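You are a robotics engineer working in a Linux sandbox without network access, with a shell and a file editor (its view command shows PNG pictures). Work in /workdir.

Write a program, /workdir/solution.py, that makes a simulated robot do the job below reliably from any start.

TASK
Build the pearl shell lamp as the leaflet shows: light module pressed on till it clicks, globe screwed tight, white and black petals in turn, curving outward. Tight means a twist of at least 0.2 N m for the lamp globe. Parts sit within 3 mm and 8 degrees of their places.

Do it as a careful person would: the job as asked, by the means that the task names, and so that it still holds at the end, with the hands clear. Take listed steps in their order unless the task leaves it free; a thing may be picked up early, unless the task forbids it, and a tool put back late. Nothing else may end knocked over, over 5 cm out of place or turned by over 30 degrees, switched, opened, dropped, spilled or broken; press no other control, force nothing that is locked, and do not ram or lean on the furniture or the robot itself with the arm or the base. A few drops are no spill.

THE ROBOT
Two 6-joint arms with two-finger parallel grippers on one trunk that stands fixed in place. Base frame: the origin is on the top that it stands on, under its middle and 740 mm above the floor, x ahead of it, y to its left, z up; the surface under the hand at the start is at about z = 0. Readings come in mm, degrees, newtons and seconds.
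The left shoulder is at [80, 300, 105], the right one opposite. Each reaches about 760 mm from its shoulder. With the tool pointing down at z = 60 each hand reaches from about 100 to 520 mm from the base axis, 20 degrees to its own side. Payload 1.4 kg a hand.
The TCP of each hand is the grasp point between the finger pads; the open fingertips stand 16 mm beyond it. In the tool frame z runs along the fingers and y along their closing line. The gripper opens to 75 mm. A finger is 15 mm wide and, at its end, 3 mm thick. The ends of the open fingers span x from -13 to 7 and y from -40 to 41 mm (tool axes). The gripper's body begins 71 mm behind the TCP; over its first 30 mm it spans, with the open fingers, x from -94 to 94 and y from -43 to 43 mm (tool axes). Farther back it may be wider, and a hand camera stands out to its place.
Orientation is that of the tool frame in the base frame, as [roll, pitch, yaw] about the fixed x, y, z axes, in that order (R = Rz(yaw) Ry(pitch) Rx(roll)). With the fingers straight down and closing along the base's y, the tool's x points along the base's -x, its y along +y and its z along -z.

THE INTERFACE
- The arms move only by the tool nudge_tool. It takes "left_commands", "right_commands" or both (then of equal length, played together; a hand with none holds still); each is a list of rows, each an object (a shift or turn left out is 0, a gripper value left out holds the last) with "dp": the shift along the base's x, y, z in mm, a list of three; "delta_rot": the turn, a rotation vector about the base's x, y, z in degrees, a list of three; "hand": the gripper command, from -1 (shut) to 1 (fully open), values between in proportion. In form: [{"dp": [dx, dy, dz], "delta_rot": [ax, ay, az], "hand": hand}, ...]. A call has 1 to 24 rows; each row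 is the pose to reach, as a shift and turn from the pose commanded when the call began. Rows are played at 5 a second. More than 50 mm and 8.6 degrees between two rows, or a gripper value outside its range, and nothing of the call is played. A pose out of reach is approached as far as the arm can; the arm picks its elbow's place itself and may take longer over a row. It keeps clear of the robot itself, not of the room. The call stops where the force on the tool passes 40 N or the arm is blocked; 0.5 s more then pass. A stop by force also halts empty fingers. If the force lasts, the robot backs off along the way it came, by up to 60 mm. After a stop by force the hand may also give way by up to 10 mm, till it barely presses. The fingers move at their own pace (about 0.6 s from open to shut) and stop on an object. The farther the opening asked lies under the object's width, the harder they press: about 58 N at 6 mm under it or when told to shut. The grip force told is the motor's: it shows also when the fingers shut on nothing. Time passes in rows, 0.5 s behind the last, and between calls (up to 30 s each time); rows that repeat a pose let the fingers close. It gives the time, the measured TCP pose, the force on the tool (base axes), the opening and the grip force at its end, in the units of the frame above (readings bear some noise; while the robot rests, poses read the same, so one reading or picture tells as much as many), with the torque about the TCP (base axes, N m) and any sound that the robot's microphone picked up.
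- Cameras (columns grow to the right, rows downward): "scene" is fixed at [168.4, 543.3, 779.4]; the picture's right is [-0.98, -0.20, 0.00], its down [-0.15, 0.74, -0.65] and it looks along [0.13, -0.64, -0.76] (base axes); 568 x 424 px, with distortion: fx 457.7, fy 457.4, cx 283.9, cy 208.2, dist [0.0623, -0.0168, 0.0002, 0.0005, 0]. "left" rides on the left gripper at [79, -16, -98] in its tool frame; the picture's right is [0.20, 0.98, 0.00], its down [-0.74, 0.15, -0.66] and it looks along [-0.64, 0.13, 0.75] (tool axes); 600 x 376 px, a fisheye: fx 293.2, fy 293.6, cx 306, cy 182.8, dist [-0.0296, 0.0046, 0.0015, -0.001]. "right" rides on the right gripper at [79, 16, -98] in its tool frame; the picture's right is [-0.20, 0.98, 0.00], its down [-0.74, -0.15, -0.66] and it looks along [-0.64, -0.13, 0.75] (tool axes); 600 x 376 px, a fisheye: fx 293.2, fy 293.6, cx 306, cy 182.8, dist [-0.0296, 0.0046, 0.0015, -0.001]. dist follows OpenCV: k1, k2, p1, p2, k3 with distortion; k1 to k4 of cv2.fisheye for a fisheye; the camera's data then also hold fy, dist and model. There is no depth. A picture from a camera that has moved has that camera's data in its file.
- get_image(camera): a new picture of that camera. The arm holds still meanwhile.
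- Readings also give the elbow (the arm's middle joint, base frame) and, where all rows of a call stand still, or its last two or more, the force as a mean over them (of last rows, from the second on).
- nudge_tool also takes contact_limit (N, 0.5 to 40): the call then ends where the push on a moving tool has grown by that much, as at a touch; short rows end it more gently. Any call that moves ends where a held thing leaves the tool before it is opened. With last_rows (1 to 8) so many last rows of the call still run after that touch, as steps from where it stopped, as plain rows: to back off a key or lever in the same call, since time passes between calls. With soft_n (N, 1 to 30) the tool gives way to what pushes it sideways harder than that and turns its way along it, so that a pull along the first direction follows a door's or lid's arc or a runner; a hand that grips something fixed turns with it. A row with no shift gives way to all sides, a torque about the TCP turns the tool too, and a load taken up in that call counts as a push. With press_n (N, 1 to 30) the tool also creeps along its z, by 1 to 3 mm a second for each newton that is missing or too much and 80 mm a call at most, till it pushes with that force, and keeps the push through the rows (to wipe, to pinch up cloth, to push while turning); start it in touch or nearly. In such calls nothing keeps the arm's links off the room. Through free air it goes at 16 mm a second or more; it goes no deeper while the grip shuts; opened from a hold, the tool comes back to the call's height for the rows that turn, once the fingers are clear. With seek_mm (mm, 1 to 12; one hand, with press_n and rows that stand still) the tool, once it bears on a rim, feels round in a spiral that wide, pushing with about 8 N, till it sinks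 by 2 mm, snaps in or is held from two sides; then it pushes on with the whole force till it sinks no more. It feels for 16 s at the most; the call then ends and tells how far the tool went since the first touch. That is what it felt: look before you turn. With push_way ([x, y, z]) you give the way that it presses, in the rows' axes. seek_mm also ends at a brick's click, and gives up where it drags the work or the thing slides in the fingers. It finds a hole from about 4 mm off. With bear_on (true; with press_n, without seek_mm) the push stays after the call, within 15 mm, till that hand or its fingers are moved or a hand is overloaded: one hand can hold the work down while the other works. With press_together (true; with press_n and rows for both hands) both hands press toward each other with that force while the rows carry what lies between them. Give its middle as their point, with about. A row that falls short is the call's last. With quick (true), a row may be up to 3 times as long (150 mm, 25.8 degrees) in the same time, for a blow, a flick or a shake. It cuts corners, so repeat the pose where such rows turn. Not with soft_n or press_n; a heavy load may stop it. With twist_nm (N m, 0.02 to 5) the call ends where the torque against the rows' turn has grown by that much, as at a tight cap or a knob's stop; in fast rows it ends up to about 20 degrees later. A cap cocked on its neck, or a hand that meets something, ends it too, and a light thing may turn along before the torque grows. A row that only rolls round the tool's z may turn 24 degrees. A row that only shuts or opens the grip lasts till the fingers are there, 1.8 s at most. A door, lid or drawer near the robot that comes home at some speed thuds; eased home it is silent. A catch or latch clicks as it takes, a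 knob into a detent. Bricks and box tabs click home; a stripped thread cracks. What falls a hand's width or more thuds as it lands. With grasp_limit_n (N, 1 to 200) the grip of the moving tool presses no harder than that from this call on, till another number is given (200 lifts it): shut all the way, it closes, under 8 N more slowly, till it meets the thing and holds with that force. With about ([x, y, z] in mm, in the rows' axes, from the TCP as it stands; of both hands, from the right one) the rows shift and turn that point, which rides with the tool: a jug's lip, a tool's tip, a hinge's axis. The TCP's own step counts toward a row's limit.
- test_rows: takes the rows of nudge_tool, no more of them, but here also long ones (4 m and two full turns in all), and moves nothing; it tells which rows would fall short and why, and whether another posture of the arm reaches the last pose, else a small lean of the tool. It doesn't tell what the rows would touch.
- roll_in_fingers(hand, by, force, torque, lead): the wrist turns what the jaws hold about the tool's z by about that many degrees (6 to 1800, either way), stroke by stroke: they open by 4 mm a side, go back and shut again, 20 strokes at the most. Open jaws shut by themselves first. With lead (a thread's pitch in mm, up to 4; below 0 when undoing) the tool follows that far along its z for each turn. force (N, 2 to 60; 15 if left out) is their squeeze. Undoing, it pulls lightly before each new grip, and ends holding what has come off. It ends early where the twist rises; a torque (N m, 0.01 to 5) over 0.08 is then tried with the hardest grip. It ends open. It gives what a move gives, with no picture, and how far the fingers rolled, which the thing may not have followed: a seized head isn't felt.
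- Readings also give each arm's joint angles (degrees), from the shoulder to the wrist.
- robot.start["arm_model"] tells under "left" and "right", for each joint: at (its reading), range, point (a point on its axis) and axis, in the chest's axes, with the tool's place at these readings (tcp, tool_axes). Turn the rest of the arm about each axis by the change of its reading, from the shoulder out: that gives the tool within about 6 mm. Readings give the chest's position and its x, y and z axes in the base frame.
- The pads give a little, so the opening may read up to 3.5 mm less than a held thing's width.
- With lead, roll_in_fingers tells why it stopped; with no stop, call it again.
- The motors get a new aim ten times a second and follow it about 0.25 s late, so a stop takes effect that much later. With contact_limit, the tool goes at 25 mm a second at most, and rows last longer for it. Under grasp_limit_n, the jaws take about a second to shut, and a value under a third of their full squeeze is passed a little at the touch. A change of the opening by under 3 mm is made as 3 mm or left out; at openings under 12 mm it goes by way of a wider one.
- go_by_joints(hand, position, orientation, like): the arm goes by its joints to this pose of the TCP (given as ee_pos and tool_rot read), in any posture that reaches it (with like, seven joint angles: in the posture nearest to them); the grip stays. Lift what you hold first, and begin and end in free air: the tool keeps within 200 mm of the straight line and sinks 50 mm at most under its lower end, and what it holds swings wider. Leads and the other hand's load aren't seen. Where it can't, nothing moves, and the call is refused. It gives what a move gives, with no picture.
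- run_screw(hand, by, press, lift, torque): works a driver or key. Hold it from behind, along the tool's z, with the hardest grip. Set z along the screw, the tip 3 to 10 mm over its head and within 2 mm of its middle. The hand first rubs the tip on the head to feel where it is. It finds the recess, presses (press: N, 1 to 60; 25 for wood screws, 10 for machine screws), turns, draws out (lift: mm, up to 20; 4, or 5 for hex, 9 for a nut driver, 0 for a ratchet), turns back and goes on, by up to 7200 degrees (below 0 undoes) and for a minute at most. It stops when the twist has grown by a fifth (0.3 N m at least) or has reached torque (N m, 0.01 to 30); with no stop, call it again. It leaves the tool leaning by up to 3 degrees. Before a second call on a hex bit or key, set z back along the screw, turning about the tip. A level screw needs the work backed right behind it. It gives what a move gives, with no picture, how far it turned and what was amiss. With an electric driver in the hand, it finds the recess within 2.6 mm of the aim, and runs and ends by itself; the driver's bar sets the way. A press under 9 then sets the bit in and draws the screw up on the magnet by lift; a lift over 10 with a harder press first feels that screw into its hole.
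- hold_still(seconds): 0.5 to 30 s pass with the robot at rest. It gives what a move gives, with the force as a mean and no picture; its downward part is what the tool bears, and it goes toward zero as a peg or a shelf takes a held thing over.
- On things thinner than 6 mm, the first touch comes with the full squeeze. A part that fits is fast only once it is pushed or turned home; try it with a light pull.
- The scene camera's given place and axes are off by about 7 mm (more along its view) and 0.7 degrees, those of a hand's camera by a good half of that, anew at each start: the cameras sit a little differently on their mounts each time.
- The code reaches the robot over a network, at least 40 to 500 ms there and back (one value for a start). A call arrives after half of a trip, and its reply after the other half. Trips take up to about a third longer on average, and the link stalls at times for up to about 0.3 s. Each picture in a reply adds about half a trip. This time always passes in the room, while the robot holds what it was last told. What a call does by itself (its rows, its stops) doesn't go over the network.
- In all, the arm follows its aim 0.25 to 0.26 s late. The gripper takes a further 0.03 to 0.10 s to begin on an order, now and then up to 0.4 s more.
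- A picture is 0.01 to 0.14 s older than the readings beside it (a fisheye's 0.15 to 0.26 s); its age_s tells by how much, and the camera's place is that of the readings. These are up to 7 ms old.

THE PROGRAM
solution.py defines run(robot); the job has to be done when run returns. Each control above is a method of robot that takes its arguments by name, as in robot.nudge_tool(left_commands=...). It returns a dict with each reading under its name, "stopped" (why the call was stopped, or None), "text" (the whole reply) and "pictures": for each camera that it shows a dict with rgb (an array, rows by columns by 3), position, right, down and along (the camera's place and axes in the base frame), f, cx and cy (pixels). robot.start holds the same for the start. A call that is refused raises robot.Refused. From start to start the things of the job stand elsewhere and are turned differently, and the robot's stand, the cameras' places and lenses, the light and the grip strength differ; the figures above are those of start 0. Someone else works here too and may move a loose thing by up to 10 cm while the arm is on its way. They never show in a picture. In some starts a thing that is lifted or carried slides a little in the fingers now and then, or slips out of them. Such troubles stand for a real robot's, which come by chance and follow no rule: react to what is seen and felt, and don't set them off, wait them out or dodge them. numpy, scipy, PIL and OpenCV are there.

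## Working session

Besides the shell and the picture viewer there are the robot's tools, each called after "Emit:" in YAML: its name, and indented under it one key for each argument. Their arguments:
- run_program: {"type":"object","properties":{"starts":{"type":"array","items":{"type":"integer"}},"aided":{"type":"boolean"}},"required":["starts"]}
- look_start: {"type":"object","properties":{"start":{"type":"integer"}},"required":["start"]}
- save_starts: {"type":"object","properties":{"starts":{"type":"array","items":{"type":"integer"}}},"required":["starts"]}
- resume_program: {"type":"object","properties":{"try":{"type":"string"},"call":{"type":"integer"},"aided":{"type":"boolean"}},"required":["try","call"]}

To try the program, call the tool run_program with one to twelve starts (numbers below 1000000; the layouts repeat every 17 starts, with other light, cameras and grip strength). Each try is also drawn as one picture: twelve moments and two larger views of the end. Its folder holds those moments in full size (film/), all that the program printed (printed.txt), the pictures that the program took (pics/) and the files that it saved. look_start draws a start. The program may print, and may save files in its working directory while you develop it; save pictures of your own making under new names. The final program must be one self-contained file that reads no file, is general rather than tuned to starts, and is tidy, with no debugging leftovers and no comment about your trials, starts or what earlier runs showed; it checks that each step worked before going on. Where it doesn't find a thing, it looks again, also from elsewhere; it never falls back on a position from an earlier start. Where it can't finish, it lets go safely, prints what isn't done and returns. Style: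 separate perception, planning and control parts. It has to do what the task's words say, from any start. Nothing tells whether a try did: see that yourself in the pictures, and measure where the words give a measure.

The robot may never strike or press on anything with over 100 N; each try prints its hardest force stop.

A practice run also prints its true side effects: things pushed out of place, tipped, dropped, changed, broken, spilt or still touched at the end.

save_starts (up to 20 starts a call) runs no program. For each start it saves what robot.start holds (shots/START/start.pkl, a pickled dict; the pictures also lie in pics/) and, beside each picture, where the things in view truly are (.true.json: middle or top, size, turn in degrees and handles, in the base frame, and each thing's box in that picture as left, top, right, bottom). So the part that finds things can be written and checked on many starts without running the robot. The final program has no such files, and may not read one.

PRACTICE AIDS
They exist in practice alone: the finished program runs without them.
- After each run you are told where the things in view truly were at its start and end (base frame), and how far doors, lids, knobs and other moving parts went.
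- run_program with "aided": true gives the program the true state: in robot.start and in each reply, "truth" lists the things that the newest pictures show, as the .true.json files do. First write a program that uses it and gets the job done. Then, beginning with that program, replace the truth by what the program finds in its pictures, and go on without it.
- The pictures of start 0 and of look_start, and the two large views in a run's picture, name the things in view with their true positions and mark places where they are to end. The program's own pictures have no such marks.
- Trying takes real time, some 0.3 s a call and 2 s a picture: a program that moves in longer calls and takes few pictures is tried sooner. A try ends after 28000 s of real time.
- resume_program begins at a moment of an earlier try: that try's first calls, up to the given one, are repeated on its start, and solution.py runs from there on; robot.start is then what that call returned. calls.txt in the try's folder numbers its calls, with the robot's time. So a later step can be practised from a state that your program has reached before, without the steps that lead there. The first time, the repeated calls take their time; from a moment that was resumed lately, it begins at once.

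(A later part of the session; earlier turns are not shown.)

```bash
cd /workdir && cat src/35_routes.py
```

```text
# ---- grasps and routes ----

APPROACH = 65.0  # how far before a grasp the hand stops to look
HOVER = 14.0  # how far above its seat's mouth a part is held for the last look
STANDOFF = 22.0  # the same for a petal, at which the other hand looks
PAD = shift(1, 0, -8)  # from the middle of the pads to the tool
PINCH_SLOPE = 25.0
SIDE_LEAN = np.array([0.35, 0.87, 0])  # the share of its lean that a petal keeps while it hops along its slot
PETAL_HOLDS = [  # where a petal can be taken edge to edge, its width there, and how much that is disliked
    (shift(z=7), 15.0, 0), (shift(0, 8, 62) @ turn("x", -21), 41.5, 4), (shift(0, 0.4, 25) @ turn("x", -3), 28.0, 7)]
ROUND_PARTS = {  # the width, the opening to take it with, and the heights at which the pads may hold it
    "battery": (27.0, 46, (33.0, 9.0)), "module": (35.5, 54, (15.0, 7.0)), "globe": (56.5, OPEN, (47.0, 31.0))}
FINGERTIP = shift(0, 0, -16)
MODULE_TOP = 87.0
SOCKET_HOLD, GLOBE_HOLD = 57.0, 93.0  # the heights at which the base and the globe are turned
GLOBE_LOOSE, GLOBE_TIGHT = 53.0, 44.0  # the height of the globe's foot before and after it is screwed down
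STROKE_STEP, STROKE_MOST = 6.0, 144.0
LAY_COST = 12.0
SEATS = {  # the height of each round part's foot where it begins to enter and where it is let go, and its lean
    "battery": (SOCKET_TOP, BASE_TOP, 12.0), "module": (80.0, SOCKET_TOP, -10.0), "globe": (86.0, 58.0, -6.0)}


@dataclass(eq=False)
class Grasp:
    """The tool's pose in a part's frame, the fingers' gap before and after, and how much it is disliked.

    Where the squeeze turns the part square with the pads, squared is the tool's pose after that.
    """

    tool: np.ndarray
    opening: float
    width: float
    cost: float = 0.0
    squared: np.ndarray = None


@dataclass(eq=False)
class Step:
    """One action with a part: pick, pass (to the other hand), lay (down) or fit (into the lamp).

    A part that is laid down is let go at its pose and comes to rest at its seat.
    """

    action: str
    side: str
    grasp: Grasp
    pose: np.ndarray
    cost: float
    seat: np.ndarray = None

    @property
    def tool(self):
        return self.pose @ self.grasp.tool


@lru_cache(maxsize=None)
def round_grasps(kind):
    """Grasps across the diameter, from the top (tilt 0) round to the bottom."""
    width, opening, heights = ROUND_PARTS[kind]
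    return [Grasp(shift(z=height) @ turn("x", 180) @ turn("y", tilt) @ PAD, opening, width,
                  min(abs(wrapped(tilt, 180 if kind != "globe" else 90)), 45) / 30)
            for height in heights for tilt in range(-180, 180, 15)]


@lru_cache(maxsize=None)
def edge_grasps():
    """Grasps across a petal's tab, or else its blade, from either face, leaning along it and, if need be, askew."""
    grasps = []
    for (place, width, worse), face, flip, lean, (depth, low), (roll, askew), (room, tight) in itertools.product(
            PETAL_HOLDS, (1, -1), (0, 180), range(-45, 61, 15), ((6.5, 0), (4, 0.4), (2.2, 1.5), (1.2, 3)),
            ((0, 0), (12, 0), (-12, 0), (0, 20), (0, -20), (24, 0), (-24, 0)), ((19, 0), (10, 0.7))):
        if worse and (askew or abs(roll) > 12) or not worse and depth < 2:
            continue
        square = turn("z", -90 * face) @ turn("y", 90) @ turn("z", 180) @ turn("y", lean) @ turn("z", flip)
        square = square @ shift(z=depth - 16)
        cost = worse + abs(lean) / 60 + low + (roll / 12) ** 2 + abs(askew) / 10 + tight + flip / 300
        grasps.append(Grasp(place @ turn("z", roll) @ turn("y", askew) @ square, width + room, width, cost,
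                            place @ square))
    return grasps


@lru_cache(maxsize=None)
def pinch_grasps():
    """Grasps on both faces of a petal's blade, from its tip and swung to either side."""
    along = shift(0, 12.4, 72) @ turn("x", 180 - PINCH_SLOPE)
    return [Grasp(along @ turn("y", swing) @ turn("z", flip) @ PAD, 36, 3.8, (swing / 40) ** 2)
            for swing in range(-75, 76, 15) for flip in (0, 180)]


def part_turns(kind):
    """The turns about its own axis that leave a part looking the same."""
    return turn("z", np.zeros(1) if is_petal(kind) else np.arange(0.0, 360, 15))


def slot_pose(base, slot):
    """The pose of a petal in a slot, its hollow side outward."""
    return base @ turn("z", 60.0 * slot - 90) @ shift(0, SLOT_RING, BASE_TOP - TAB_DEPTH)


@dataclass
class Entry:
    """How a part finds its seat: it leans, and lands short of the mouth on its lowest edge.

    It then goes one way along x till it sinks in, is set upright and is lowered to its full depth.
    """

    lean: np.ndarray
    landing: np.ndarray
    way: float
    depth: float

    def pose(self, mouth, place, share=1.0):
        return mouth @ shift(*place) @ screw(np.r_[0, 0, 0, share * self.lean])


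def entry_for(kind, grasp):
    """The way leads away from the wrist. A peg leans into it, a cap leans back."""
    way = -1.0 if apply(grasp.tool, inv(WRIST_TO_TOOL)[:3, 3])[0] > 0 else 1.0
    if is_petal(kind):
        return Entry(np.array([20, 15 * way, 0]), np.array([-3.7 * way, 0.8, 0]), way, TAB_DEPTH)
    mouth, rest, lean = SEATS[kind]
    return Entry(np.array([0, lean * way, 0]), np.array([-2.5 * way, 0, 0]), way, mouth - rest)


def best_steps(action, side, grasps, poses, costs):
    """For each grasp, the step with its cheapest pose; costs has a row for each pose."""
    return [Step(action, side, grasp, poses[column.argmin()], column.min() + grasp.cost)
            for grasp, column in zip(grasps, costs.reshape(len(poses), -1).T) if column.min() < np.inf]


def tools_for(poses, grasps):
    return (poses[:, None] @ np.array([grasp.tool for grasp in grasps])).reshape(-1, 4, 4)


def pick_steps(room, kind, pose, grasps=None, action="pick"):
    """The ways in which one hand can take a part that lies at this pose, or lay it there."""
    if grasps is None:
        grasps = edge_grasps() if is_petal(kind) else round_grasps(kind)
    poses = pose @ part_turns(kind)
    tools, openings = tools_for(poses, grasps), np.tile([grasp.opening for grasp in grasps], len(poses))
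    costs = np.full(len(tools), np.inf)
    down = (tools[:, 2, 2] < -0.3) & (abs(tools[:, 2, 1]) < 0.6)
    costs[down] = room.costs([(station[down], openings[down]) for station in (
        tools, tools @ shift(z=-12), tools @ shift(z=-30), tools @ shift(z=-APPROACH), shift(z=45) @ tools)])
    return best_steps(action, room.side, grasps, poses, costs + 1.5 * (1 + tools[:, 2, 2]) + abs(tools[:, 2, 1]))


def fit_steps(room, kind, seat, grasps=None):
    """The ways in which one hand can set a part into its seat and leave it there."""
    if grasps is None:
        grasps = pinch_grasps() if is_petal(kind) else round_grasps(kind)
    poses = seat @ part_turns(kind)
    tools = tools_for(poses, grasps)
    widths = np.tile([round(grasp.width) for grasp in grasps], len(poses))
    loose = np.minimum(widths + 20, OPEN)
    entries = [entry_for(kind, grasp) for grasp in grasps]

    def entering(height, share=1.0, along=1.0):
        places = [entry.pose(shift(z=entry.depth + height), along * entry.landing, share) for entry in entries]
        return (poses[:, None] @ np.array(places) @ np.array([grasp.tool for grasp in grasps])).reshape(-1, 4, 4)

    stations = [(shift(z=2) @ tools, loose), (tools @ shift(z=-25), loose), (tools @ shift(z=-50), loose),
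                (entering(0), widths)]
    if is_petal(kind):
        stations += [(entering(12), widths), (entering(STANDOFF, 0.5), widths), (entering(0, SIDE_LEAN, -1), widths)]
        costs = 3 * (1 + tools[:, 2, 2])
    else:
        stations += [(entering(HOVER + 10), widths)]
        blind = ((entering(0) @ room.arm.mount)[:, 2, 3] < 110) | (angle_between(tools[:, :3, 2], -UP) > 55)
        end_on = [kind == "globe" and angle_between((grasp.tool @ room.arm.mount)[:3, 3] - 40 * UP, UP) < 22
                  for grasp in grasps]
        costs = 3 * (1 + tools[:, 2, 2]) + 9 * blind + 3 * np.tile(end_on, len(poses))
    return best_steps("fit", room.side, grasps, poses, costs + room.costs(stations, -1.0))


def hands_apart(side, grasp, other_grasp):
    """The gap between two hands on one part, while the second comes and the first leaves."""
    gaps = []
    for back, other_back in ((0, 0), (0, 25), (0, APPROACH), (25, 0), (APPROACH, 0)):
        giver = placed(grasp.tool @ shift(z=-back), hand_balls(side, round(min(grasp.width + 16, OPEN))))
        taker = hand_balls(other_side(side), round(other_grasp.opening))
        gaps.append(gap_between(placed(other_grasp.tool @ shift(z=-other_back), taker), giver))
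    return min(gaps)


class Planner:
    """Chooses the next step that brings a part nearer to one of its seats."""

    def __init__(self, world, kind, seats):
        self.world, self.kind, self.seats = world, kind, seats
        self.rooms = {side: Room(world, side, world.things) for side in SIDES}
        self.fits = {side: sorted((step for seat, extra in seats for step in self.priced(side, seat, extra)),
                                  key=lambda step: step.cost) for side in SIDES}

    def priced(self, side, seat, extra, grasps=None):
        steps = fit_steps(self.rooms[side], self.kind, seat, grasps)
        for step in steps:
            step.cost += extra
        return steps

    def from_table(self, pose, rooms=None, may_lay=True):
        """The best way to pick up a part; its cost includes all that has to follow."""
        picks = [step for room in (rooms or self.rooms).values() for step in pick_steps(room, self.kind, pose)]
        ranked = []
        for pick in picks:
            direct = [fit.cost for fit in self.fits[pick.side] if fit.grasp is pick.grasp]
            passed = [fit.cost + 4 for fit in self.fits[other_side(pick.side)][:1]]
            ranked.append((pick.cost + min(direct + passed + [20]), len(ranked), pick))
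        best = None
        for hope, _, pick in sorted(ranked)[:40 if may_lay else 3]:
            if best is not None and hope > best.cost - 0.7:
                break
            onward = self.from_hand(pick.side, pick.grasp, pick.pose if may_lay else None, quick=True)
            if onward is not None and (best is None or pick.cost + onward.cost < best.cost):
                best = Step("pick", pick.side, pick.grasp, pick.pose, pick.cost + onward.cost)
        return best

    def from_hand(self, side, grasp, lay_like=None, quick=False):
        """The best next step for a part in a hand; it may be laid down if a resting pose is given."""
        steps = []
        if not is_petal(self.kind) or grasp.width < 10:
            steps += [step for seat, extra in self.seats for step in self.priced(side, seat, extra, [grasp])]
        if not any(step.cost < 8 for step in steps):
            steps += self.passes(side, grasp, [(fit.cost, fit.grasp) for fit in self.fits[other_side(side)][:12]])
        if not any(step.cost < 20 for step in steps):
            if grasp.width < 10:
                steps += self.passes_back(side, grasp)
            elif lay_like is not None and any(self.fits.values()):
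                steps += [Step("lay", side, grasp, None, 20)] if quick else self.lay_steps(side, grasp, lay_like)
        return min(steps, key=lambda step: step.cost, default=None)

    def passes_back(self, side, grasp):
        """The hand-over after which the other hand holds a pinched petal by its tab again."""
        return self.passes(side, grasp, [(16 + hold.cost, hold) for hold in edge_grasps() if hold.cost < 0.7])

    def passes(self, side, grasp, wishes):
        """The best hand-over to one of these grasps of the other hand, each given with its cost."""
        options = []
        for cost, wish in wishes:
            for spin in turn("z", np.zeros(1) if is_petal(self.kind) else np.array([90.0, 270.0])):
                taking = Grasp(spin @ wish.tool, wish.opening, wish.width)
                gap = hands_apart(side, grasp, taking)
                if gap > 5:
                    options.append((cost + 2 + 10 / gap, len(options), taking))
        best = None
        for cost, _, taking in sorted(options)[:6]:
            if best is None or cost < best.cost - 2:
                pose, strain = self.meeting(side, grasp, taking)
                if pose is not None and (best is None or cost + strain < best.cost):
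                    best = Step("pass", other_side(side), taking, pose, cost + strain)
        return [best] if best else []

    def meeting(self, side, grasp, taking):
        """A pose of the part in the air at which both hands can hold it, and how strained that is."""
        random, count = np.random.default_rng(0), 2500
        sign, other = SIDES[side], other_side(side)
        tools = (turn("z", -sign * random.uniform(0, 130, count)) @ turn("y", random.uniform(85, 180, count))
                 @ turn("z", random.uniform(0, 360, count)))
        poses = tools @ inv(grasp.tool)
        poses[:, :3, 3] = random.uniform([200, -130, 120], [400, 130, 280], (count, 3))
        stations = {hand: [poses @ hold.tool @ shift(z=-back) for back in (0, APPROACH + 10)]
                    for hand, hold in ((side, grasp), (other, taking))}
        joints = {hand: [self.world.arms[hand].joints_for(tools) for tools in stations[hand]] for hand in stations}
        margin = np.min([joint_margin(q) for hand in joints for q in joints[hand]], 0)
        gaze = sum(np.maximum((stations[hand][0] @ self.world.arms[hand].mount)[:, 2, :3] @ [0, -0.45, 1] + 0.7, 0)
                   for hand in stations)
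        wary = sum(self.rooms[hand].wariness(joints[hand][0]) for hand in joints)
        hope = 20 / np.maximum(margin - 4, 0.1) + gaze + wary + poses[:, 2, 3] / 300
        for index in np.argsort(hope)[:25]:
            if margin[index] < 8:
                continue
            bodies, clear = [], True
            for hand, hold in ((side, grasp), (other, taking)):
                ends = np.array([q[index] for q in joints[hand]])
                load = placed(inv(hold.tool), part_balls(self.kind))
                clear = clear and self.rooms[hand].clearance(ends, hold.opening, load).min() > 25
                bodies.append(arm_balls(self.world.arms[hand], Posture(ends[0], hold.opening)))
            if clear and all(gap_between(np.r_[upper, lower + BERTH], np.concatenate(other)) > 5
                             for (upper, lower, _), other in (bodies, bodies[::-1])):
                return poses[index], hope[index]
        return None, np.inf

    def lay_steps(self, side, grasp, like):
        """The free places at which to lay a part so that it can be taken on from there."""
        options = []
        for lay in itertools.islice(lay_places(self.rooms[side], self.kind, grasp, like), 40):
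            things = self.world.things + [Thing(self.kind, lay.seat)]
            onward = self.from_table(lay.seat, {hand: Room(self.world, hand, things) for hand in SIDES}, False)
            if onward is not None:
                options.append(replace(lay, cost=8 + lay.cost + onward.cost))
            if len(options) >= 4:
                break
        return options


def lay_places(room, kind, grasp, like=None):
    """Steps that lay a held part on a free place, the middle of the table first, and if told, as it lay before."""
    random, count, shape = np.random.default_rng(1), 400, SHAPES[kind]
    rests = resting_poses(kind)
    if like is not None and is_petal(kind):
        rests = [min(rests, key=lambda rest: abs(rest[2, 1] - like[2, 1]))]
    rests = np.array(rests)[np.arange(count) % len(rests)]
    fingers = placed(rests @ grasp.tool, hand_balls(room.side, round(grasp.opening)))
    drops = np.clip((fingers[..., 3] - fingers[..., 2]).max(1) + 1, 0, 10)
    places = random.uniform([130, -290, 0], [430, 290, 0], (count, 3))
    poses = shift(*places.T) @ turn("z", random.uniform(0, 360, count)) @ rests
    space = room.cloud.query(apply(poses, shape.points[::3]).reshape(-1, 3))[0].reshape(count, -1).min(1)
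    space = np.minimum(space, gap_between(placed(poses, part_balls(kind)), BODY_BALLS))
    for index in np.argsort(abs(places[:, 1]) + abs(places[:, 0] - 250) / 2):
        if space[index] > 30:
            for step in pick_steps(room, kind, shift(z=drops[index]) @ poses[index], [grasp], "lay"):
                yield replace(step, seat=shift(z=-drops[index]) @ step.pose)


def petal_matches(world, kind, slots, things):
    """Pairs the loose petals of one colour with slots; gives the total cost and the pairs, easiest petal first."""
    petals, rooms = world.loose(kind), [Room(world, side, things) for side in SIDES]
    picks = np.array([[least_cost(pick_steps(room, kind, petal.pose)) for room in rooms] for petal in petals])
    fits = np.array([[least_cost(fit_steps(room, kind, slot_pose(world.base.pose, slot))) for room in rooms]
                     for slot in slots])
    costs = (picks[:, None, :, None] + fits[None, :, None, :] + LAY_COST * np.eye(2)).min((2, 3))
    pairs = sorted(zip(*linear_sum_assignment(costs)), key=lambda pair: picks[pair[0]].min())
    return sum(costs[pair] for pair in pairs), [(petals[petal], slots[slot]) for petal, slot in pairs]


def least_cost(steps):
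    return min((step.cost for step in steps), default=40.0)


def white_slots(world):
    """The three alternate slots for the white petals that leave the easiest job."""
    def cost(first):
        whites = [Thing("white petal", slot_pose(world.base.pose, slot)) for slot in range(first, 6, 2)]
        return (petal_matches(world, "white petal", range(first, 6, 2), world.things)[0]
                + petal_matches(world, "black petal", range(1 - first, 6, 2), world.things + whites)[0])

    return list(range(min((0, 1), key=cost), 6, 2))


def top_tools(room, centre, tilts, gaps, back=APPROACH):
    """Tool poses all round a point on the lamp's axis, clockwise, for each tilt, and the cost of each."""
    tools = (centre @ turn("z", np.arange(0, -360, -STROKE_STEP)) @ turn("x", 180)
             @ turn("y", np.array(tilts, float)[:, None]))
    flat = tools.reshape(-1, 4, 4)
    return tools, room.costs([(flat @ gaps[0], gaps[1]), (flat @ shift(z=-back), gaps[1])]).reshape(len(tilts), -1)


def press_step(world, sides):
    """The hand and the tool pose with which the shut fingers best press on the module's top."""
    options = []
    for side in sides:
        tilts = range(-40, 41, 10)
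        tools, costs = top_tools(Room(world, side, world.things), world.base.pose @ shift(z=MODULE_TOP + 5), tilts,
                                 (FINGERTIP, 0))
        costs += np.abs(tilts)[:, None] / 10
        options.append((costs.min(), side, tools.reshape(-1, 4, 4)[costs.argmin()]))
    cost, side, tool = min(options, key=lambda option: option[0])
    return (side, shift(z=-5) @ tool @ FINGERTIP) if cost < np.inf else None


def best_stroke(world, height, span):
    """The hand and the tool poses of the longest and most upright clockwise stroke round the lamp's axis."""
    options = []
    for side in SIDES:
        room, tilts = Room(world, side, world.things), range(-60, 61, 15)
        tools, costs = top_tools(room, world.base.pose @ shift(z=height), tilts, (PAD, OPEN), 20)
        for tilt, ring, ring_costs in zip(tilts, tools @ PAD, costs):
            joints = room.arm.joints_for(ring)
            smooth = (ring_costs < 4.5) & (abs(joints - np.roll(joints, 1, 0)).max(1) < 4 * STROKE_STEP)
            for first in np.flatnonzero(smooth & (room.costs([(ring @ shift(z=-APPROACH), OPEN)]) < 15)):
                run = (first + np.arange(int(span / STROKE_STEP) + 1)) % len(ring)
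                run = run[np.cumprod(smooth[run]) > 0]
                if len(run) > 3:
                    options.append((60 / len(run) + abs(tilt) / 10 + ring_costs[run].mean(), side, ring[run]))
    return min(options, key=lambda option: option[0])[1:] if options else None


def base_turn(world, angles, bearable):
    """By which of these angles to turn the base if one of its open slots costs the hands more than is bearable."""
    things = [world.base, Thing("globe", world.base.pose @ shift(z=GLOBE_TIGHT))] + world.all("rack")
    rooms = [Room(world, side, things) for side in SIDES]

    @lru_cache(maxsize=None)
    def slot_cost(angle):
        seat = slot_pose(world.base.pose @ turn("z", angle), 0)
        return min(least_cost(fit_steps(room, "white petal", seat)) for room in rooms)

    def cost(angle):
        hardest = [max(slot_cost((60 * slot + angle + off) % 360) for slot in world.open_slots) for off in (-4, 0, 4)]
        return np.average(hardest, weights=(1, 3, 1)) + 3 * (angle != 0) + abs(angle) / 30

    return 0 if cost(0) < bearable else min(angles, key=cost)


def blocker_step(world, things):
    """The step that picks up a loose part which keeps the hands from one of these things, or None."""
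    for thing, other in itertools.product(things, world.things):
        movable = other.seat is None and other.kind not in ("base", "rack") and other is not thing
        if movable and norm(other.middle - thing.middle) < 130:
            rest = [item for item in world.things if item is not other]
            if any(pick_steps(Room(world, side, rest), thing.kind, thing.pose) for side in SIDES):
                steps = [step for side in SIDES
                         for step in pick_steps(Room(world, side, world.things), other.kind, other.pose)]
                if steps:
                    return other, min(steps, key=lambda step: step.cost)
    return None


def vantage(room, tool, posture, load=None):
    """The tool pose near this one from which the camera sees enough of the open slots."""
    world, arm = room.world, room.arm
    steps = np.array(list(itertools.product((0, -20, 20, -45, 45), (0, -25, 25), (0, 20, 45))), float)
    tools = shift(z=steps[:, 2]) @ tool @ shift(steps[:, 0], steps[:, 1])
    joints = arm.joints_for(tools)
    usable = np.flatnonzero(joint_margin(joints) > 3)
    if not len(usable):
        return tool
    room_left = np.minimum(*(room.clearance(q, posture.gap, posture.load)
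                             for q in (joints[usable], (joints[usable] + joints[usable[0]]) / 2)))
    corners = np.concatenate([apply(slot_pose(world.base.pose, slot), oblong(-11, 11, -6, 6, TAB_DEPTH))
                              for slot in world.open_slots])
    held = [(finger, np.eye(4)) for finger in finger_shapes(posture.gap)]
    held += [(SHAPES[load.kind], load.pose)] if load else []

    def worth(index):
        camera = tools[index] @ arm.mount
        seen = sample(arm.camera.field, arm.camera.project(apply(inv(camera), corners))[None])[0] == 255
        for shape, pose in [(s, tools[index] @ p) for s, p in held] + [(t.shape, t.pose) for t in world.fitted]:
            seen &= ~shape.hides((inv(pose) @ camera)[:3, 3], apply(inv(pose), corners))
        seen = seen.reshape(-1, 4).all(1) * (camera[2, 3] > 90)
        return np.interp(seen.sum(), (0, 2, 3, 4), (0, 2, 2.7, 3))

    usable = usable[room_left >= min(room_left[0], 10)]
    return tools[max(usable, key=lambda index: worth(index) - norm(steps[index]) / 45)]


def viewpoints(room, point, posture, count):
    """Joint angles, unlike each other, from which a hand's camera sees a point well."""
    random, tries = np.random.default_rng(2), 1500
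    bearing = heading(point - [60, 300 * room.arm.sign, 0]) + random.uniform(-60, 60, tries)
    tools = (turn("z", bearing) @ turn("y", 180 - random.uniform(0, 70, tries))
             @ turn("z", random.uniform(-110, 110, tries)))
    distance = random.uniform(220, 380, tries)
    tools = shift(*point) @ tools @ shift(*(distance[:, None] * unit(np.array([0.5, 0, -1])) - [79, 0, -98]).T)
    joints = room.arm.joints_for(tools)
    usable = np.flatnonzero((joint_margin(joints) > 6) & (joints[:, 2] > 35))
    joints = joints[usable[np.argsort((distance + 200 * tools[:, 2, 2])[usable])]]
    joints = joints[room.free(joints, 25, posture.gap, posture.load)][:60]
    chosen = list(joints[:1])
    while 0 < len(chosen) < min(count, len(joints)):
        chosen.append(joints[cdist(joints, chosen).min(1).argmax()])
    return chosen


def in_sight(eye, points, balls):
    """Which points no ball hides."""
    rays, offsets = points - eye, balls[:, :3] - eye
    along = unit(rays) @ offsets.T
    nearest = np.clip(along, 0, norm(rays, axis=1, keepdims=True))
    return (np.sum(offsets ** 2, 1) - 2 * nearest * along + nearest ** 2 > balls[:, 3] ** 2).all(1)


def watch_posts(room, kind, mouth, petal, holder):
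    """Joint angles from which the free hand's camera sees a slot and the foot of a petal over it, with their worth.

    holder are the balls of the arm that holds the petal at this pose.
    """
    world, arm = room.world, room.arm
    random, tries, target = np.random.default_rng(3), 12000, mouth[:3, 3] + 15 * UP
    bearing = heading(target - [60, 300 * arm.sign, 0]) + random.uniform(-90, 90, tries)
    tools = (turn("z", bearing) @ turn("y", 180 - random.uniform(-10, 85, tries))
             @ turn("z", random.uniform(-115, 115, tries)))
    rays = unit(random.uniform([-0.55, -0.6, 1], [-0.35, 0.6, 1], (tries, 3))) * random.uniform(170, 360, (tries, 1))
    tools = shift(*target) @ tools @ shift(*(-rays - arm.mount[:3, 3]).T)
    joints, eyes = arm.joints_for(tools), (tools @ arm.mount)[:, :3, 3]
    usable = np.flatnonzero((joint_margin(joints) > 6) & (abs(angle_between(eyes - target, UP) - 48) < 22))[:1500]
    usable = usable[room.free(joints[usable], 22, 0)]
    rim = apply(petal, [(way * half, y, z) for z, half, y in PETAL_SECTIONS[:7] for way in (1, -1)])
    slots = apply(world.base.pose @ turn("z", 60.0 * np.array(world.open_slots)), [[SLOT_RING, 0, BASE_TOP]])[:, 0]
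    points = np.r_[rim, apply(mouth, oblong(-9, 9, -3, 3, 0)), slots]
    blade, tip = (placed(petal, part_balls(kind)[part_balls(kind)[:, 2] > z]) + [0, 0, 0, 4] for z in (10, 68))
    things = np.concatenate([placed(t.pose, part_balls(t.kind)) for t in world.fitted])
    blockers = np.r_[things + [0, 0, 0, 4], tip, holder]

    def worth(index):
        eye, tool = eyes[index], tools[index]
        seen = in_sight(eye, points, np.r_[blockers, placed(tool, hand_balls(arm.side, 0)[:-3])])
        seen &= sample(arm.camera.field, arm.camera.project(apply(inv(tool @ arm.mount), points))[None])[0] == 255
        seen[14:] &= in_sight(eye, points[14:], blade)
        behind = rim + (rim - eye) * (BASE_TOP - rim[:, 2:]) / (rim - eye)[:, 2:] - world.base.pose[:3, 3]
        clear = np.where((norm(behind[:, :2], axis=1) < 78) | (kind == "black petal"), 1, 0.5)
        slot = seen[14:18].all() + 0.15 * min(seen[18:].sum(), 3) + 0.1
        _, facing, along = unit(eye - target) @ petal[:3, :3]
        return (np.mean(seen[:14] * clear) * slot * (1 - along ** 2) * min(0.2 + 2 * abs(facing), 1)
                * 200 / norm(eye - target))

    worths = np.array([worth(index) for index in usable]) / (1 + room.wariness(joints[usable]))
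    best = np.argsort(-worths)
    return joints[usable[best]], unit(eyes[usable[best]] - target), worths[best]


def watch_pair(world, step, hover, low):
    """Two posts far apart, the better one last, from which to watch a petal go from hover by way of low to its seat."""
    kind, arm = world.loads[step.side].kind, world.arms[step.side]
    tools = np.array([low @ step.grasp.tool, hover @ step.grasp.tool, step.tool, step.tool @ shift(z=-50)])
    postures = Posture(arm.joints_for(tools), 20, placed(inv(step.grasp.tool), part_balls(kind)))
    room = Room(world, other_side(step.side), world.things, postures)
    holder = np.concatenate(arm_balls(arm, Posture(postures.joints[0], 20)))
    joints, ways, worths = watch_posts(room, kind, step.pose @ shift(z=TAB_DEPTH), low, holder)
    if not len(joints):
        return []
    return [joints[np.argmax(worths * np.sin(np.radians(np.minimum(angle_between(ways, ways[0]), 60))))], joints[0]]
```

```bash
cd /workdir && cat src/25_world.py
```

```text
# ---- the things on the table ----

WANTED = {"base": 1, "rack": 2, "globe": 1, "battery": 1, "module": 1, "white petal": 3, "black petal": 3}
BLOBS = {  # material, the height at which it shows, and the least and the most area there
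    "rack": (WOOD, 15, 2500, 25000), "globe": (CREAM, 29, 1300, 12000), "battery": (BLUE, 22, 350, 5000),
    "module": (WHITE, 24, 300, 3200), "white petal": (PEARL, 10, 600, 9000), "black petal": (TEAL, 10, 500, 9000)}
LEAFLET_FOOT, LEAFLET_LEAN = 470.0, 0.73  # the leaflet stands behind the parts and leans back
ACROSS = np.arange(-700, 701, 25)  # the places along y at which the free depth of the table is kept
PETAL_RESTS = [  # hollow side up, hollow side down, and leaning on something with the tip or the tab
    shift(z=14) @ turn("x", 109), shift(z=2.5) @ turn("x", 74) @ turn("z", 180),
    shift(z=2.5) @ turn("x", 90), shift(z=22) @ turn("x", 119), shift(z=2.5) @ turn("x", 62) @ turn("z", 180)]


def is_petal(kind):
    return kind.endswith("petal")


def resting_poses(kind):
    """The poses, about the origin, in which a part rests steadily on the table."""
    if is_petal(kind):
        return [shift(0, 50) @ rest for rest in PETAL_RESTS[:2]]
    shape = SHAPES[kind]
    lying = shift(-shape.middle[2], 0, shape.points[:, 0].max()) @ turn("y", 90)
    return [np.eye(4), lying] + [shift(z=2 * shape.middle[2]) @ turn("x", 180)] * (kind != "globe")


def in_work_area(points):
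    x, y = points[..., 0], points[..., 1]
    return (x > 0) & (x < 640) & (abs(y) < 630)


@dataclass(eq=False)
class Thing:
    kind: str
    pose: np.ndarray
    sightings: list = field(default_factory=list)
    seat: np.ndarray = None  # once it is part of the lamp, its pose in the frame of the lamp's base

    def __post_init__(self):
        self.rest = self.pose

    @property
    def shape(self):
        return SHAPES[self.kind]

    @property
    def middle(self):
        return apply(self.pose, self.shape.middle)

    @property
    def evidence(self):
        """How strongly the pictures speak for this thing; one in which it is missing speaks against it."""
        return sum(s.seen * (s.match - 0.5) * 2 for s in self.sightings)

    @property
    def suits_its_colour(self):
        """Whether a petal is as light or as dark as its kind; in single pictures a black one may mirror the light."""
        light = sum(s.seen * s.good * (s.tone + 0.1) for s in self.sightings) > 0
        return not is_petal(self.kind) or light == (self.kind == "white petal")

    def doubt(self, sideways, heading_spread, height=0.0, tilt=0.0, pivot=None):
        """The covariance of the pose of this thing, given in level axes about its middle."""
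        turns = 0.1 if self.kind in ("battery", "module", "globe") and abs(self.pose[2, 2]) > 0.9 else heading_spread
        spreads = [sideways, sideways, max(height, 0.1), max(tilt, 0.1), max(tilt, 0.1), turns]
        return covariance(spreads, inv(self.pose) @ shift(*(self.middle if pivot is None else pivot)))

    def resting(self):
        """The pose in which the thing would rest, and the inverse covariance of its own about that.

        A petal may lean on something at any angle, but mostly touches the table somewhere.
        """
        if not is_petal(self.kind):
            return self.rest, inv(self.doubt(100, 60, 0.2, 0.1))
        points = apply(self.pose, self.shape.points)
        lowest = points[points[:, 2].argmin()]
        if lowest[2] > 6:
            return self.rest, inv(self.doubt(100, 60, 8, 15))
        return shift(z=-lowest[2]) @ self.pose, inv(self.doubt(100, 60, 0.7, 8, lowest))

    def settle(self):
        """Moves the pose to where the sightings agree best."""
        sightings = [s for s in self.sightings if s.good]
        places = [s.arm.tool(s.joints) @ s.arm.mount @ s.pose for s in sightings]
        for width in (1e3, 8, 4, 4) if sightings else ():
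            rest, information = self.resting()
            slope = information @ unscrew(inv(self.pose) @ rest)
            for sighting, error in zip(sightings, unscrew(inv(places) @ self.pose)):
                miss = sighting.offset - sighting.weights @ error
                weighted = sighting.weights.T / (1 + miss @ miss / width ** 2)
                information, slope = information + weighted @ sighting.weights, slope + weighted @ miss
            self.pose = self.pose @ screw(np.linalg.solve(information, slope))


@dataclass(eq=False)
class Load:
    """A part in a hand: the fingers' gap on it, its pose in the tool's frame, and that pose's covariance."""

    kind: str
    width: float
    pose: np.ndarray
    doubt: np.ndarray = field(default_factory=lambda: np.zeros((6, 6)))

    def fills(self, gap):
        return self.width - 3 < gap < self.width + 5

    def slack(self, size):
        """The covariance of a slide and a swing between the pads."""
        return covariance(size * np.array([1, 0.2, 1, 0.4, 1.5, 0.4]), inv(self.pose) @ shift(z=8))

    def best_fit(self, view, camera, search, others, wobble):
        """The part as a picture from this pose in the tool's frame shows it, even if it has swung or slid."""
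        fits = []
        for swing, drop in ((0, 0), (10, 0), (-10, 0), (0, 6), (22, 0), (-22, 0), (38, 0), (-38, 0)):
            guess = inv(camera) @ shift(z=8 + drop) @ turn("y", swing) @ shift(z=-8) @ self.pose
            fits.append(sight(view, SHAPES[self.kind], guess, search, others, wobble))
            if fits[0].quality > 0.7:
                break
        return max(fits, key=lambda fit: fit.quality + (0.35 if fit.good else 0.1) * (fit is fits[0]))

    def take_in(self, fit, camera, blur):
        miss = fit.offset - fit.weights @ unscrew(inv(camera @ fit.pose) @ self.pose)
        for size in (0.2, 1.5, 8):
            doubt = self.doubt + self.slack(size)
            spread = inv(fit.weights @ (doubt + blur) @ fit.weights.T + np.eye(6))
            if miss @ spread @ miss < 20:
                break
        gain = doubt @ fit.weights.T @ spread
        self.pose, self.doubt = self.pose @ screw(gain @ miss), doubt - gain @ fit.weights @ doubt

    def refine(self, view, camera, others=(), wobble=(0.3, 0.1)):
        """Corrects the pose by a picture taken from this pose in the tool's frame; tells whether the part was seen."""
        search = self.doubt + self.slack(1.5) + covariance(np.repeat(wobble, 3), inv(self.pose) @ camera)
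        fit = self.best_fit(view, camera, search, others, wobble)
        if fit.good:
            self.take_in(fit, camera, 0)
        return fit.good

    def follow(self, view, camera, others):
        """The same for a picture from the other hand, which tells little of the part's distance."""
        fit = self.best_fit(view, camera, self.doubt + self.slack(0.7), others, (0.2, 0.05))
        seen = fit.seen * fit.match > 0.15
        if seen:
            depth = 0.3 * np.r_[(inv(self.pose) @ camera)[:3, 3], 0, 0, 0]
            self.take_in(fit, camera, np.outer(depth, depth))
        return seen

    def swing_like(self, other):
        """Takes on another estimate's turn about the pads."""
        pads = np.array([0, 0, 8.0])
        self.pose = shift(*pads) @ make_pose(np.zeros(3), other.pose[:3, :3]) @ shift(*-apply(inv(self.pose), pads))


class Fingers:
    """The ends of both fingers, as one shape in the tool's frame."""

    def __init__(self, gap):
        self.shapes = finger_shapes(gap)
        self.points = self.skin = self.shapes[0].points[4:]
        self.middle = np.zeros(3)

    def outline(self, eye):
        points, *rest = map(np.concatenate, zip(*(shape.outline(eye) for shape in self.shapes)))
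        return [values[points[:, 2] > -36] for values in (points, *rest)]


def slot_of(seat):
    return round(heading(seat[:2, 3]) / 60) % 6


def levelled(pose):
    return shift(*pose[:2, 3]) @ turn("z", heading(pose[:, 0]))


def nearest_turn(pose, like):
    """Of the six poses in which the base looks the same, the one nearest to another."""
    return pose @ turn("z", 60 * round(wrapped(heading(like[:, 0]) - heading(pose[:, 0])) / 60))


def hexagon_pose(view):
    """The base's pose from its ring of slots in one picture, or None."""
    marks = view.on_plane(view.slots[0], BASE_TOP)
    marks = marks[in_work_area(marks)]
    ring = apply(turn("z", np.arange(6) * 60.0), [[SLOT_RING, 0, BASE_TOP]])[:, 0]
    best, fewest = None, 2
    for one, other in itertools.permutations(marks, 2):
        if abs(norm(other - one) - SLOT_RING) < 12:
            pose = shift(*(one + other) / 2) @ turn("z", heading(other - one) - 120) @ shift(*-(ring[0] + ring[1]) / 2)
            misses = norm(apply(pose, ring)[:, None] - marks, axis=2).min(1)
            count = np.sum(np.maximum(1 - (misses / 20) ** 2, 0))
            if count > fewest + 0.3:
                best, fewest = pose, count - 0.3
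    return best


def blob_guesses(view, kind, chances, tumbled):
    """For each patch of a thing's colour in a picture, the poses in which the thing might lie there."""
    material, height, least, most = BLOBS[kind]
    kin = {PEARL: [WHITE], WHITE: [BRASS, PEARL] if tumbled else [BRASS]}.get(material, [])
    mask = (cv2.blur(chances[..., [material, *kin]].sum(-1), (3, 3)) > 0.5) & (view.free > 0)
    mask = (binary_fill_holes(mask) if material == WHITE else mask).astype(np.uint8)
    count, labels, boxes, _ = cv2.connectedComponentsWithStats(cv2.morphologyEx(mask, cv2.MORPH_OPEN, np.ones((3, 3))))
    eye = view.pose[:3, 3]
    for label in np.flatnonzero((boxes[:, 4] > 60) & (boxes[:, 4] < 40000) & (np.arange(count) > 0)):
        points = view.on_plane(view.camera.grid[labels == label], height)
        areas = norm(points - eye, axis=1) ** 3 / (eye[2] - height) / view.camera.focal.prod()
        centre = np.average(points, 0, areas)
        if not (least < areas.sum() < most and in_work_area(centre)) or norm(centre - eye) > 3 * eye[2]:
            continue
        if material == WHITE and chances[labels == label][:, WHITE].mean() < (0.03 if tumbled else 0.3):
            continue
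        along = np.linalg.eigh(np.cov(points[:, :2].T, aweights=areas))[1][:, 1]
        frame = shift(*centre[:2]) @ turn("z", heading(along))
        low, high = np.percentile(apply(inv(frame), points)[:, 0], [0.5, 99.5])
        if kind == "rack":
            poses = [frame @ shift(x) for x in (low + 110, high - 110)]
        elif is_petal(kind):
            poses = [frame @ turn("z", a) @ shift(0, 56) @ rest for a in (90, -90) for rest in PETAL_RESTS]
        elif kind == "module" and tumbled:
            away = unit((centre - eye) * [1, 1, 0])
            poses = [shift(*far * away) @ frame @ rest for far in (0, 7, 14) for rest in resting_poses(kind)[::2]]
        else:
            upright, lying, *upside_down = resting_poses(kind)
            rolled = [turn("z", a) @ shift(-5 * (kind == "globe")) @ lying for a in range(0, 360, 30)]
            rests = rolled + [upright, *upside_down] if tumbled else rolled if kind == "globe" else [upright]
            poses = list(frame @ np.array(rests))
        yield areas.sum() / norm(centre - eye), centre, poses


class World:
    """The arms' calibration and the things that have been found."""

    def __init__(self, start):
        self.arms = {side: ArmModel(side, start) for side in SIDES}
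        self.things = []
        self.loads = dict.fromkeys(SIDES)
        self.mounts = []
        self.free_ahead = np.full(len(ACROSS), LEAFLET_FOOT)
        self.fallen = set()  # the kinds of part that may have tumbled
        self.mishaps = {side: np.zeros((0, 6)) for side in SIDES}  # the postures in which steps have failed
        self.barred = {side: np.zeros((0, 6)) for side in SIDES}  # and those that an arm could not pass

    def all(self, kind):
        return [thing for thing in self.things if thing.kind == kind]

    def loose(self, kind):
        return [thing for thing in self.all(kind) if thing.seat is None]

    @property
    def base(self):
        return self.all("base")[0]

    @property
    def fitted(self):
        return [thing for thing in self.things if thing.seat is not None]

    @property
    def open_slots(self):
        taken = [slot_of(thing.seat) for thing in self.fitted if is_petal(thing.kind)]
        return [slot for slot in range(6) if slot not in taken]

    def move_lamp(self, pose):
        self.base.pose = levelled(pose)
        for thing in self.fitted:
            thing.pose = self.base.pose @ thing.seat

    def sight_lamp(self, view):
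        """The lamp's pose by one picture, or None. It bears the arm's errors there, and so holds for moves nearby."""
        for slack in (3, 8):
            sighting = self.sight(view, self.base, self.base.doubt(slack, slack / 2, 2.0, 1.0))
            if sighting.marks >= 2 or sighting.match > 0.65 and sighting.seen + 0.2 * sighting.marks > 0.28:
                return view.pose @ sighting.pose
        return None

    def find_lamp(self, view):
        """Follows the lamp to where a picture shows it; tells whether it does."""
        before, pose = self.base.pose, hexagon_pose(view)
        if pose is not None:
            self.move_lamp(nearest_turn(pose, before))
        pose = self.sight_lamp(view)
        self.move_lamp(before if pose is None else pose)
        return pose is not None

    def sight_fitted(self, view, thing):
        """The pose of a fitted part in the frame of its seat, or None if the picture doesn't show it."""
        lamp = self.sight_lamp(view)
        if lamp is None:
            return None
        kept, thing.pose = thing.pose, lamp @ thing.seat
        sighting = self.sight(view, thing, thing.doubt(1.5, 2, 3, 2.5))
        seat, thing.pose = thing.pose, kept
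        return inv(seat) @ view.pose @ sighting.pose if sighting.good else None

    def note_free_table(self):
        """The table is free of the leaflet at least as far ahead as a part has lain nearby."""
        for thing in self.things:
            if thing.evidence > 1:
                ahead = apply(thing.pose, thing.shape.points)[:, 0].max() + 25
                self.free_ahead = np.maximum(self.free_ahead, ahead - abs(ACROSS - thing.middle[1]) / 5)

    def missing(self):
        kinds = [thing.kind for thing in [*self.things, *self.loads.values()] if thing]
        return [kind for kind, count in WANTED.items() if kinds.count(kind) < count]

    def sight(self, view, thing, doubt, **options):
        """Fits a thing in a picture, minding what stands before it."""
        camera = inv(view.pose)
        middle = apply(camera, thing.middle)
        load = self.loads[view.arm.side]
        others = [(SHAPES[load.kind], inv(view.arm.mount) @ load.pose)] if load else []
        for other in self.things:
            place = apply(camera, other.middle)
            apart = np.radians(angle_between(place, middle))
            if other is not thing and apart < other.shape.radius / norm(place) + thing.shape.radius / norm(middle):
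                others.append((other.shape, camera @ other.pose))
        return sight(view, thing.shape, camera @ thing.pose, doubt, others, **options)

    def locate(self, thing, views, slack, wobble=(0.4, 0.12), most=99):
        """Fits a thing in the nearest pictures that show it, and sets its pose from them."""
        ranked = []
        for view in views:
            pose = view.pose
            shown = view.shows(apply(inv(pose) @ thing.pose, thing.shape.points[::3])).mean()
            if shown > 0.3 and norm(thing.middle - pose[:3, 3]) < min(700, 3.5 * pose[2, 3]):
                ranked.append((norm(thing.middle - pose[:3, 3]) / shown, len(ranked), view))
        tilt = 1.5 * slack if is_petal(thing.kind) else 0.2 * slack
        doubt = thing.doubt(slack, 1.5 * slack if thing.kind != "rack" else 0.6 * slack, 0.5 * slack, tilt)
        thing.sightings = [self.sight(view, thing, doubt, wobble=wobble) for *_, view in sorted(ranked)[:most]]
        thing.settle()

    def find_mount(self, views):
        """Finds where a camera sits from the outline of the fingers before it."""
        arm = views[0].arm
        for spreads in ([4, 0.5], [1.5, 0.4]):
            doubt = covariance(np.repeat(spreads, 3), arm.mount)
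            found = [sight(view, Fingers(view.gap), inv(arm.mount), doubt, wobble=(0.3, 0.05)) for view in views]
            self.mounts = [s for s in self.mounts if s.arm is not arm] + [s for s in found if s.good]
            self.calibrate()

    def calibrate(self):
        """Adjusts both arms' models and the things' poses together, so that all sightings agree."""
        things = [thing for thing in self.things if any(s.good for s in thing.sightings)]
        arms, size = list(self.arms.values()), len(ArmModel.SPREAD)
        pairs = [(k, s) for k, thing in enumerate(things) for s in thing.sightings if s.good]
        owners, sightings = zip(*pairs + [(-1, s) for s in self.mounts]) if pairs or self.mounts else ((), ())
        if not sightings:
            return
        owners, joints = np.array(owners), np.array([s.joints for s in sightings])
        undo, weights = inv([s.pose for s in sightings]), np.array([s.weights for s in sightings])
        offsets, first = np.array([s.offset for s in sightings]), np.array([s.arm is arms[0] for s in sightings])
        starts = np.array([thing.pose for thing in things] + [np.eye(4)])
        rests, holds = zip(*[thing.resting() for thing in things], (np.eye(4), np.eye(6)))
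        rests, holds = inv(rests), np.linalg.cholesky(holds).swapaxes(1, 2)

        def misfit(values):
            poses = starts @ screw(values[2 * size:].reshape(-1, 6))
            relative = np.zeros((len(sightings), 4, 4))
            for arm, own, chosen in zip(arms, values[:2 * size].reshape(2, size), (first, ~first)):
                arm.values = own
                in_tool = inv(arm.tool(joints[chosen])) @ poses[owners[chosen]]
                in_tool[owners[chosen] < 0] = np.eye(4)
                relative[chosen] = inv(arm.mount) @ in_tool
            misses = (weights @ unscrew(undo @ relative)[..., None])[..., 0] - offsets
            misses /= (1 + np.sum(misses ** 2, 1, keepdims=True) / 16) ** 0.35
            priors = [(arm.values - arm.EXPECTED) / arm.SPREAD for arm in arms]
            return np.concatenate([misses.ravel(), (holds @ unscrew(rests @ poses)[..., None]).ravel(), *priors])

        values = np.concatenate([arm.values for arm in arms] + [np.zeros(6 * len(starts))])
        values = least_squares(misfit, values, x_scale="jac", ftol=1e-3, max_nfev=15).x
        misfit(values)
        for thing, step in zip(things, values[2 * size:].reshape(-1, 6)):
            thing.pose = thing.pose @ screw(step)

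    def find_base(self, views):
        """Finds the base by its slots, even while the arms are not yet calibrated."""
        found = []
        for view in views:
            pose = hexagon_pose(view)
            if pose is not None:
                guess = Thing("base", pose)
                fit = sight(view, guess.shape, inv(view.pose) @ pose, guess.doubt(8, 4, 15, 4))
                if fit.marks >= 3 and fit.match > 0.5:
                    found.append((fit.marks + fit.match, view.pose @ fit.pose, view))
        if found:
            best = max(found, key=lambda find: find[0])[1]
            base = Thing("base", levelled(best))
            self.things.append(base)
            for _, pose, view in found:
                expected = inv(view.pose) @ nearest_turn(pose, best)
                base.sightings.append(sight(view, base.shape, expected, base.doubt(2, 1, 2, 1)))

    def find(self, kinds, views, wobble=(0.4, 0.12), since=0):
        """Looks for missing things in the pictures from one on; a find has to fit in all that show its place."""
        patches = {kind: [] for kind in kinds}
        for view in views[since:]:
            chances = beliefs(view.colours(view.rgb))
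            for kind in kinds:
                patches[kind] += [(*guess, view) for guess in blob_guesses(view, kind, chances, kind in self.fallen)]
        for kind in kinds:
            found = []
            for _, centre, poses, view in sorted(patches[kind], key=lambda patch: -patch[0]):
                sure = self.all(kind) + [thing for thing in found if thing.evidence > 1.5]
                if not any(self.covers(thing, centre) for thing in sure):
                    found += self.best_guess(kind, poses, view, views, wobble)
            for thing in sorted(found, key=lambda thing: -thing.evidence):
                if kind in self.missing() and not any(self.same(thing, other) for other in self.things):
                    self.things.append(thing)
        self.note_free_table()

    @staticmethod
    def covers(thing, point):
        along = apply(inv(thing.pose), point)
        return abs(along[0]) < 110 and abs(along[1]) < 25 if thing.kind == "rack" else (
            norm((point - thing.middle)[:2]) < 22)

    @staticmethod
    def same(thing, other):
        """Whether a find takes the place of another thing."""
        if "rack" in (thing.kind, other.kind):
            return thing.kind == other.kind and World.covers(thing, other.middle)
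        inside = norm(apply(other.pose, other.shape.skin) - thing.middle, axis=1).min() < 10
        return norm(thing.middle - other.middle) < 18 or inside and thing.kind in ("battery", "module", "globe")

    def best_guess(self, kind, poses, view, views, wobble):
        guesses = [Thing(kind, pose) for pose in poses]
        guesses.sort(key=lambda guess: -likeness(view, guess))
        for guess in guesses[:4]:
            self.locate(guess, [view], 6, wobble)
        guesses = [guess for guess in guesses[:4] if guess.evidence > 0]
        for guess in guesses:
            for slack in (6, 3):
                self.locate(guess, views, slack, wobble, most=4)
        guesses = [guess for guess in guesses if guess.evidence > 0.4 and guess.suits_its_colour]

        def merit(guess):
            on_edge = guess.pose[2, 0] ** 2 * is_petal(kind)
            return guess.evidence * (0.5 + likeness(view, guess)) * (1 - 0.5 * on_edge)

        return sorted(guesses, key=merit)[-1:]


def likeness(view, thing):
    """How well the colours in a picture suit a thing in its present pose, each material counting alike."""
    pose, shape = inv(view.pose) @ thing.pose, thing.shape
    faces = shape.facing(inv(pose)[:3, 3]) & (shape.materials != TABLE)
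    if not faces.any():
        return 0.0
    materials = shape.materials[faces]
    colours = view.colours(sample(view.rgb, view.camera.project(apply(pose, shape.centres[faces]))[None])[0])
    chances = beliefs(colours, materials)[np.arange(len(materials)), materials]
    return sum(chances[materials == material].mean() for material in set(materials))
```

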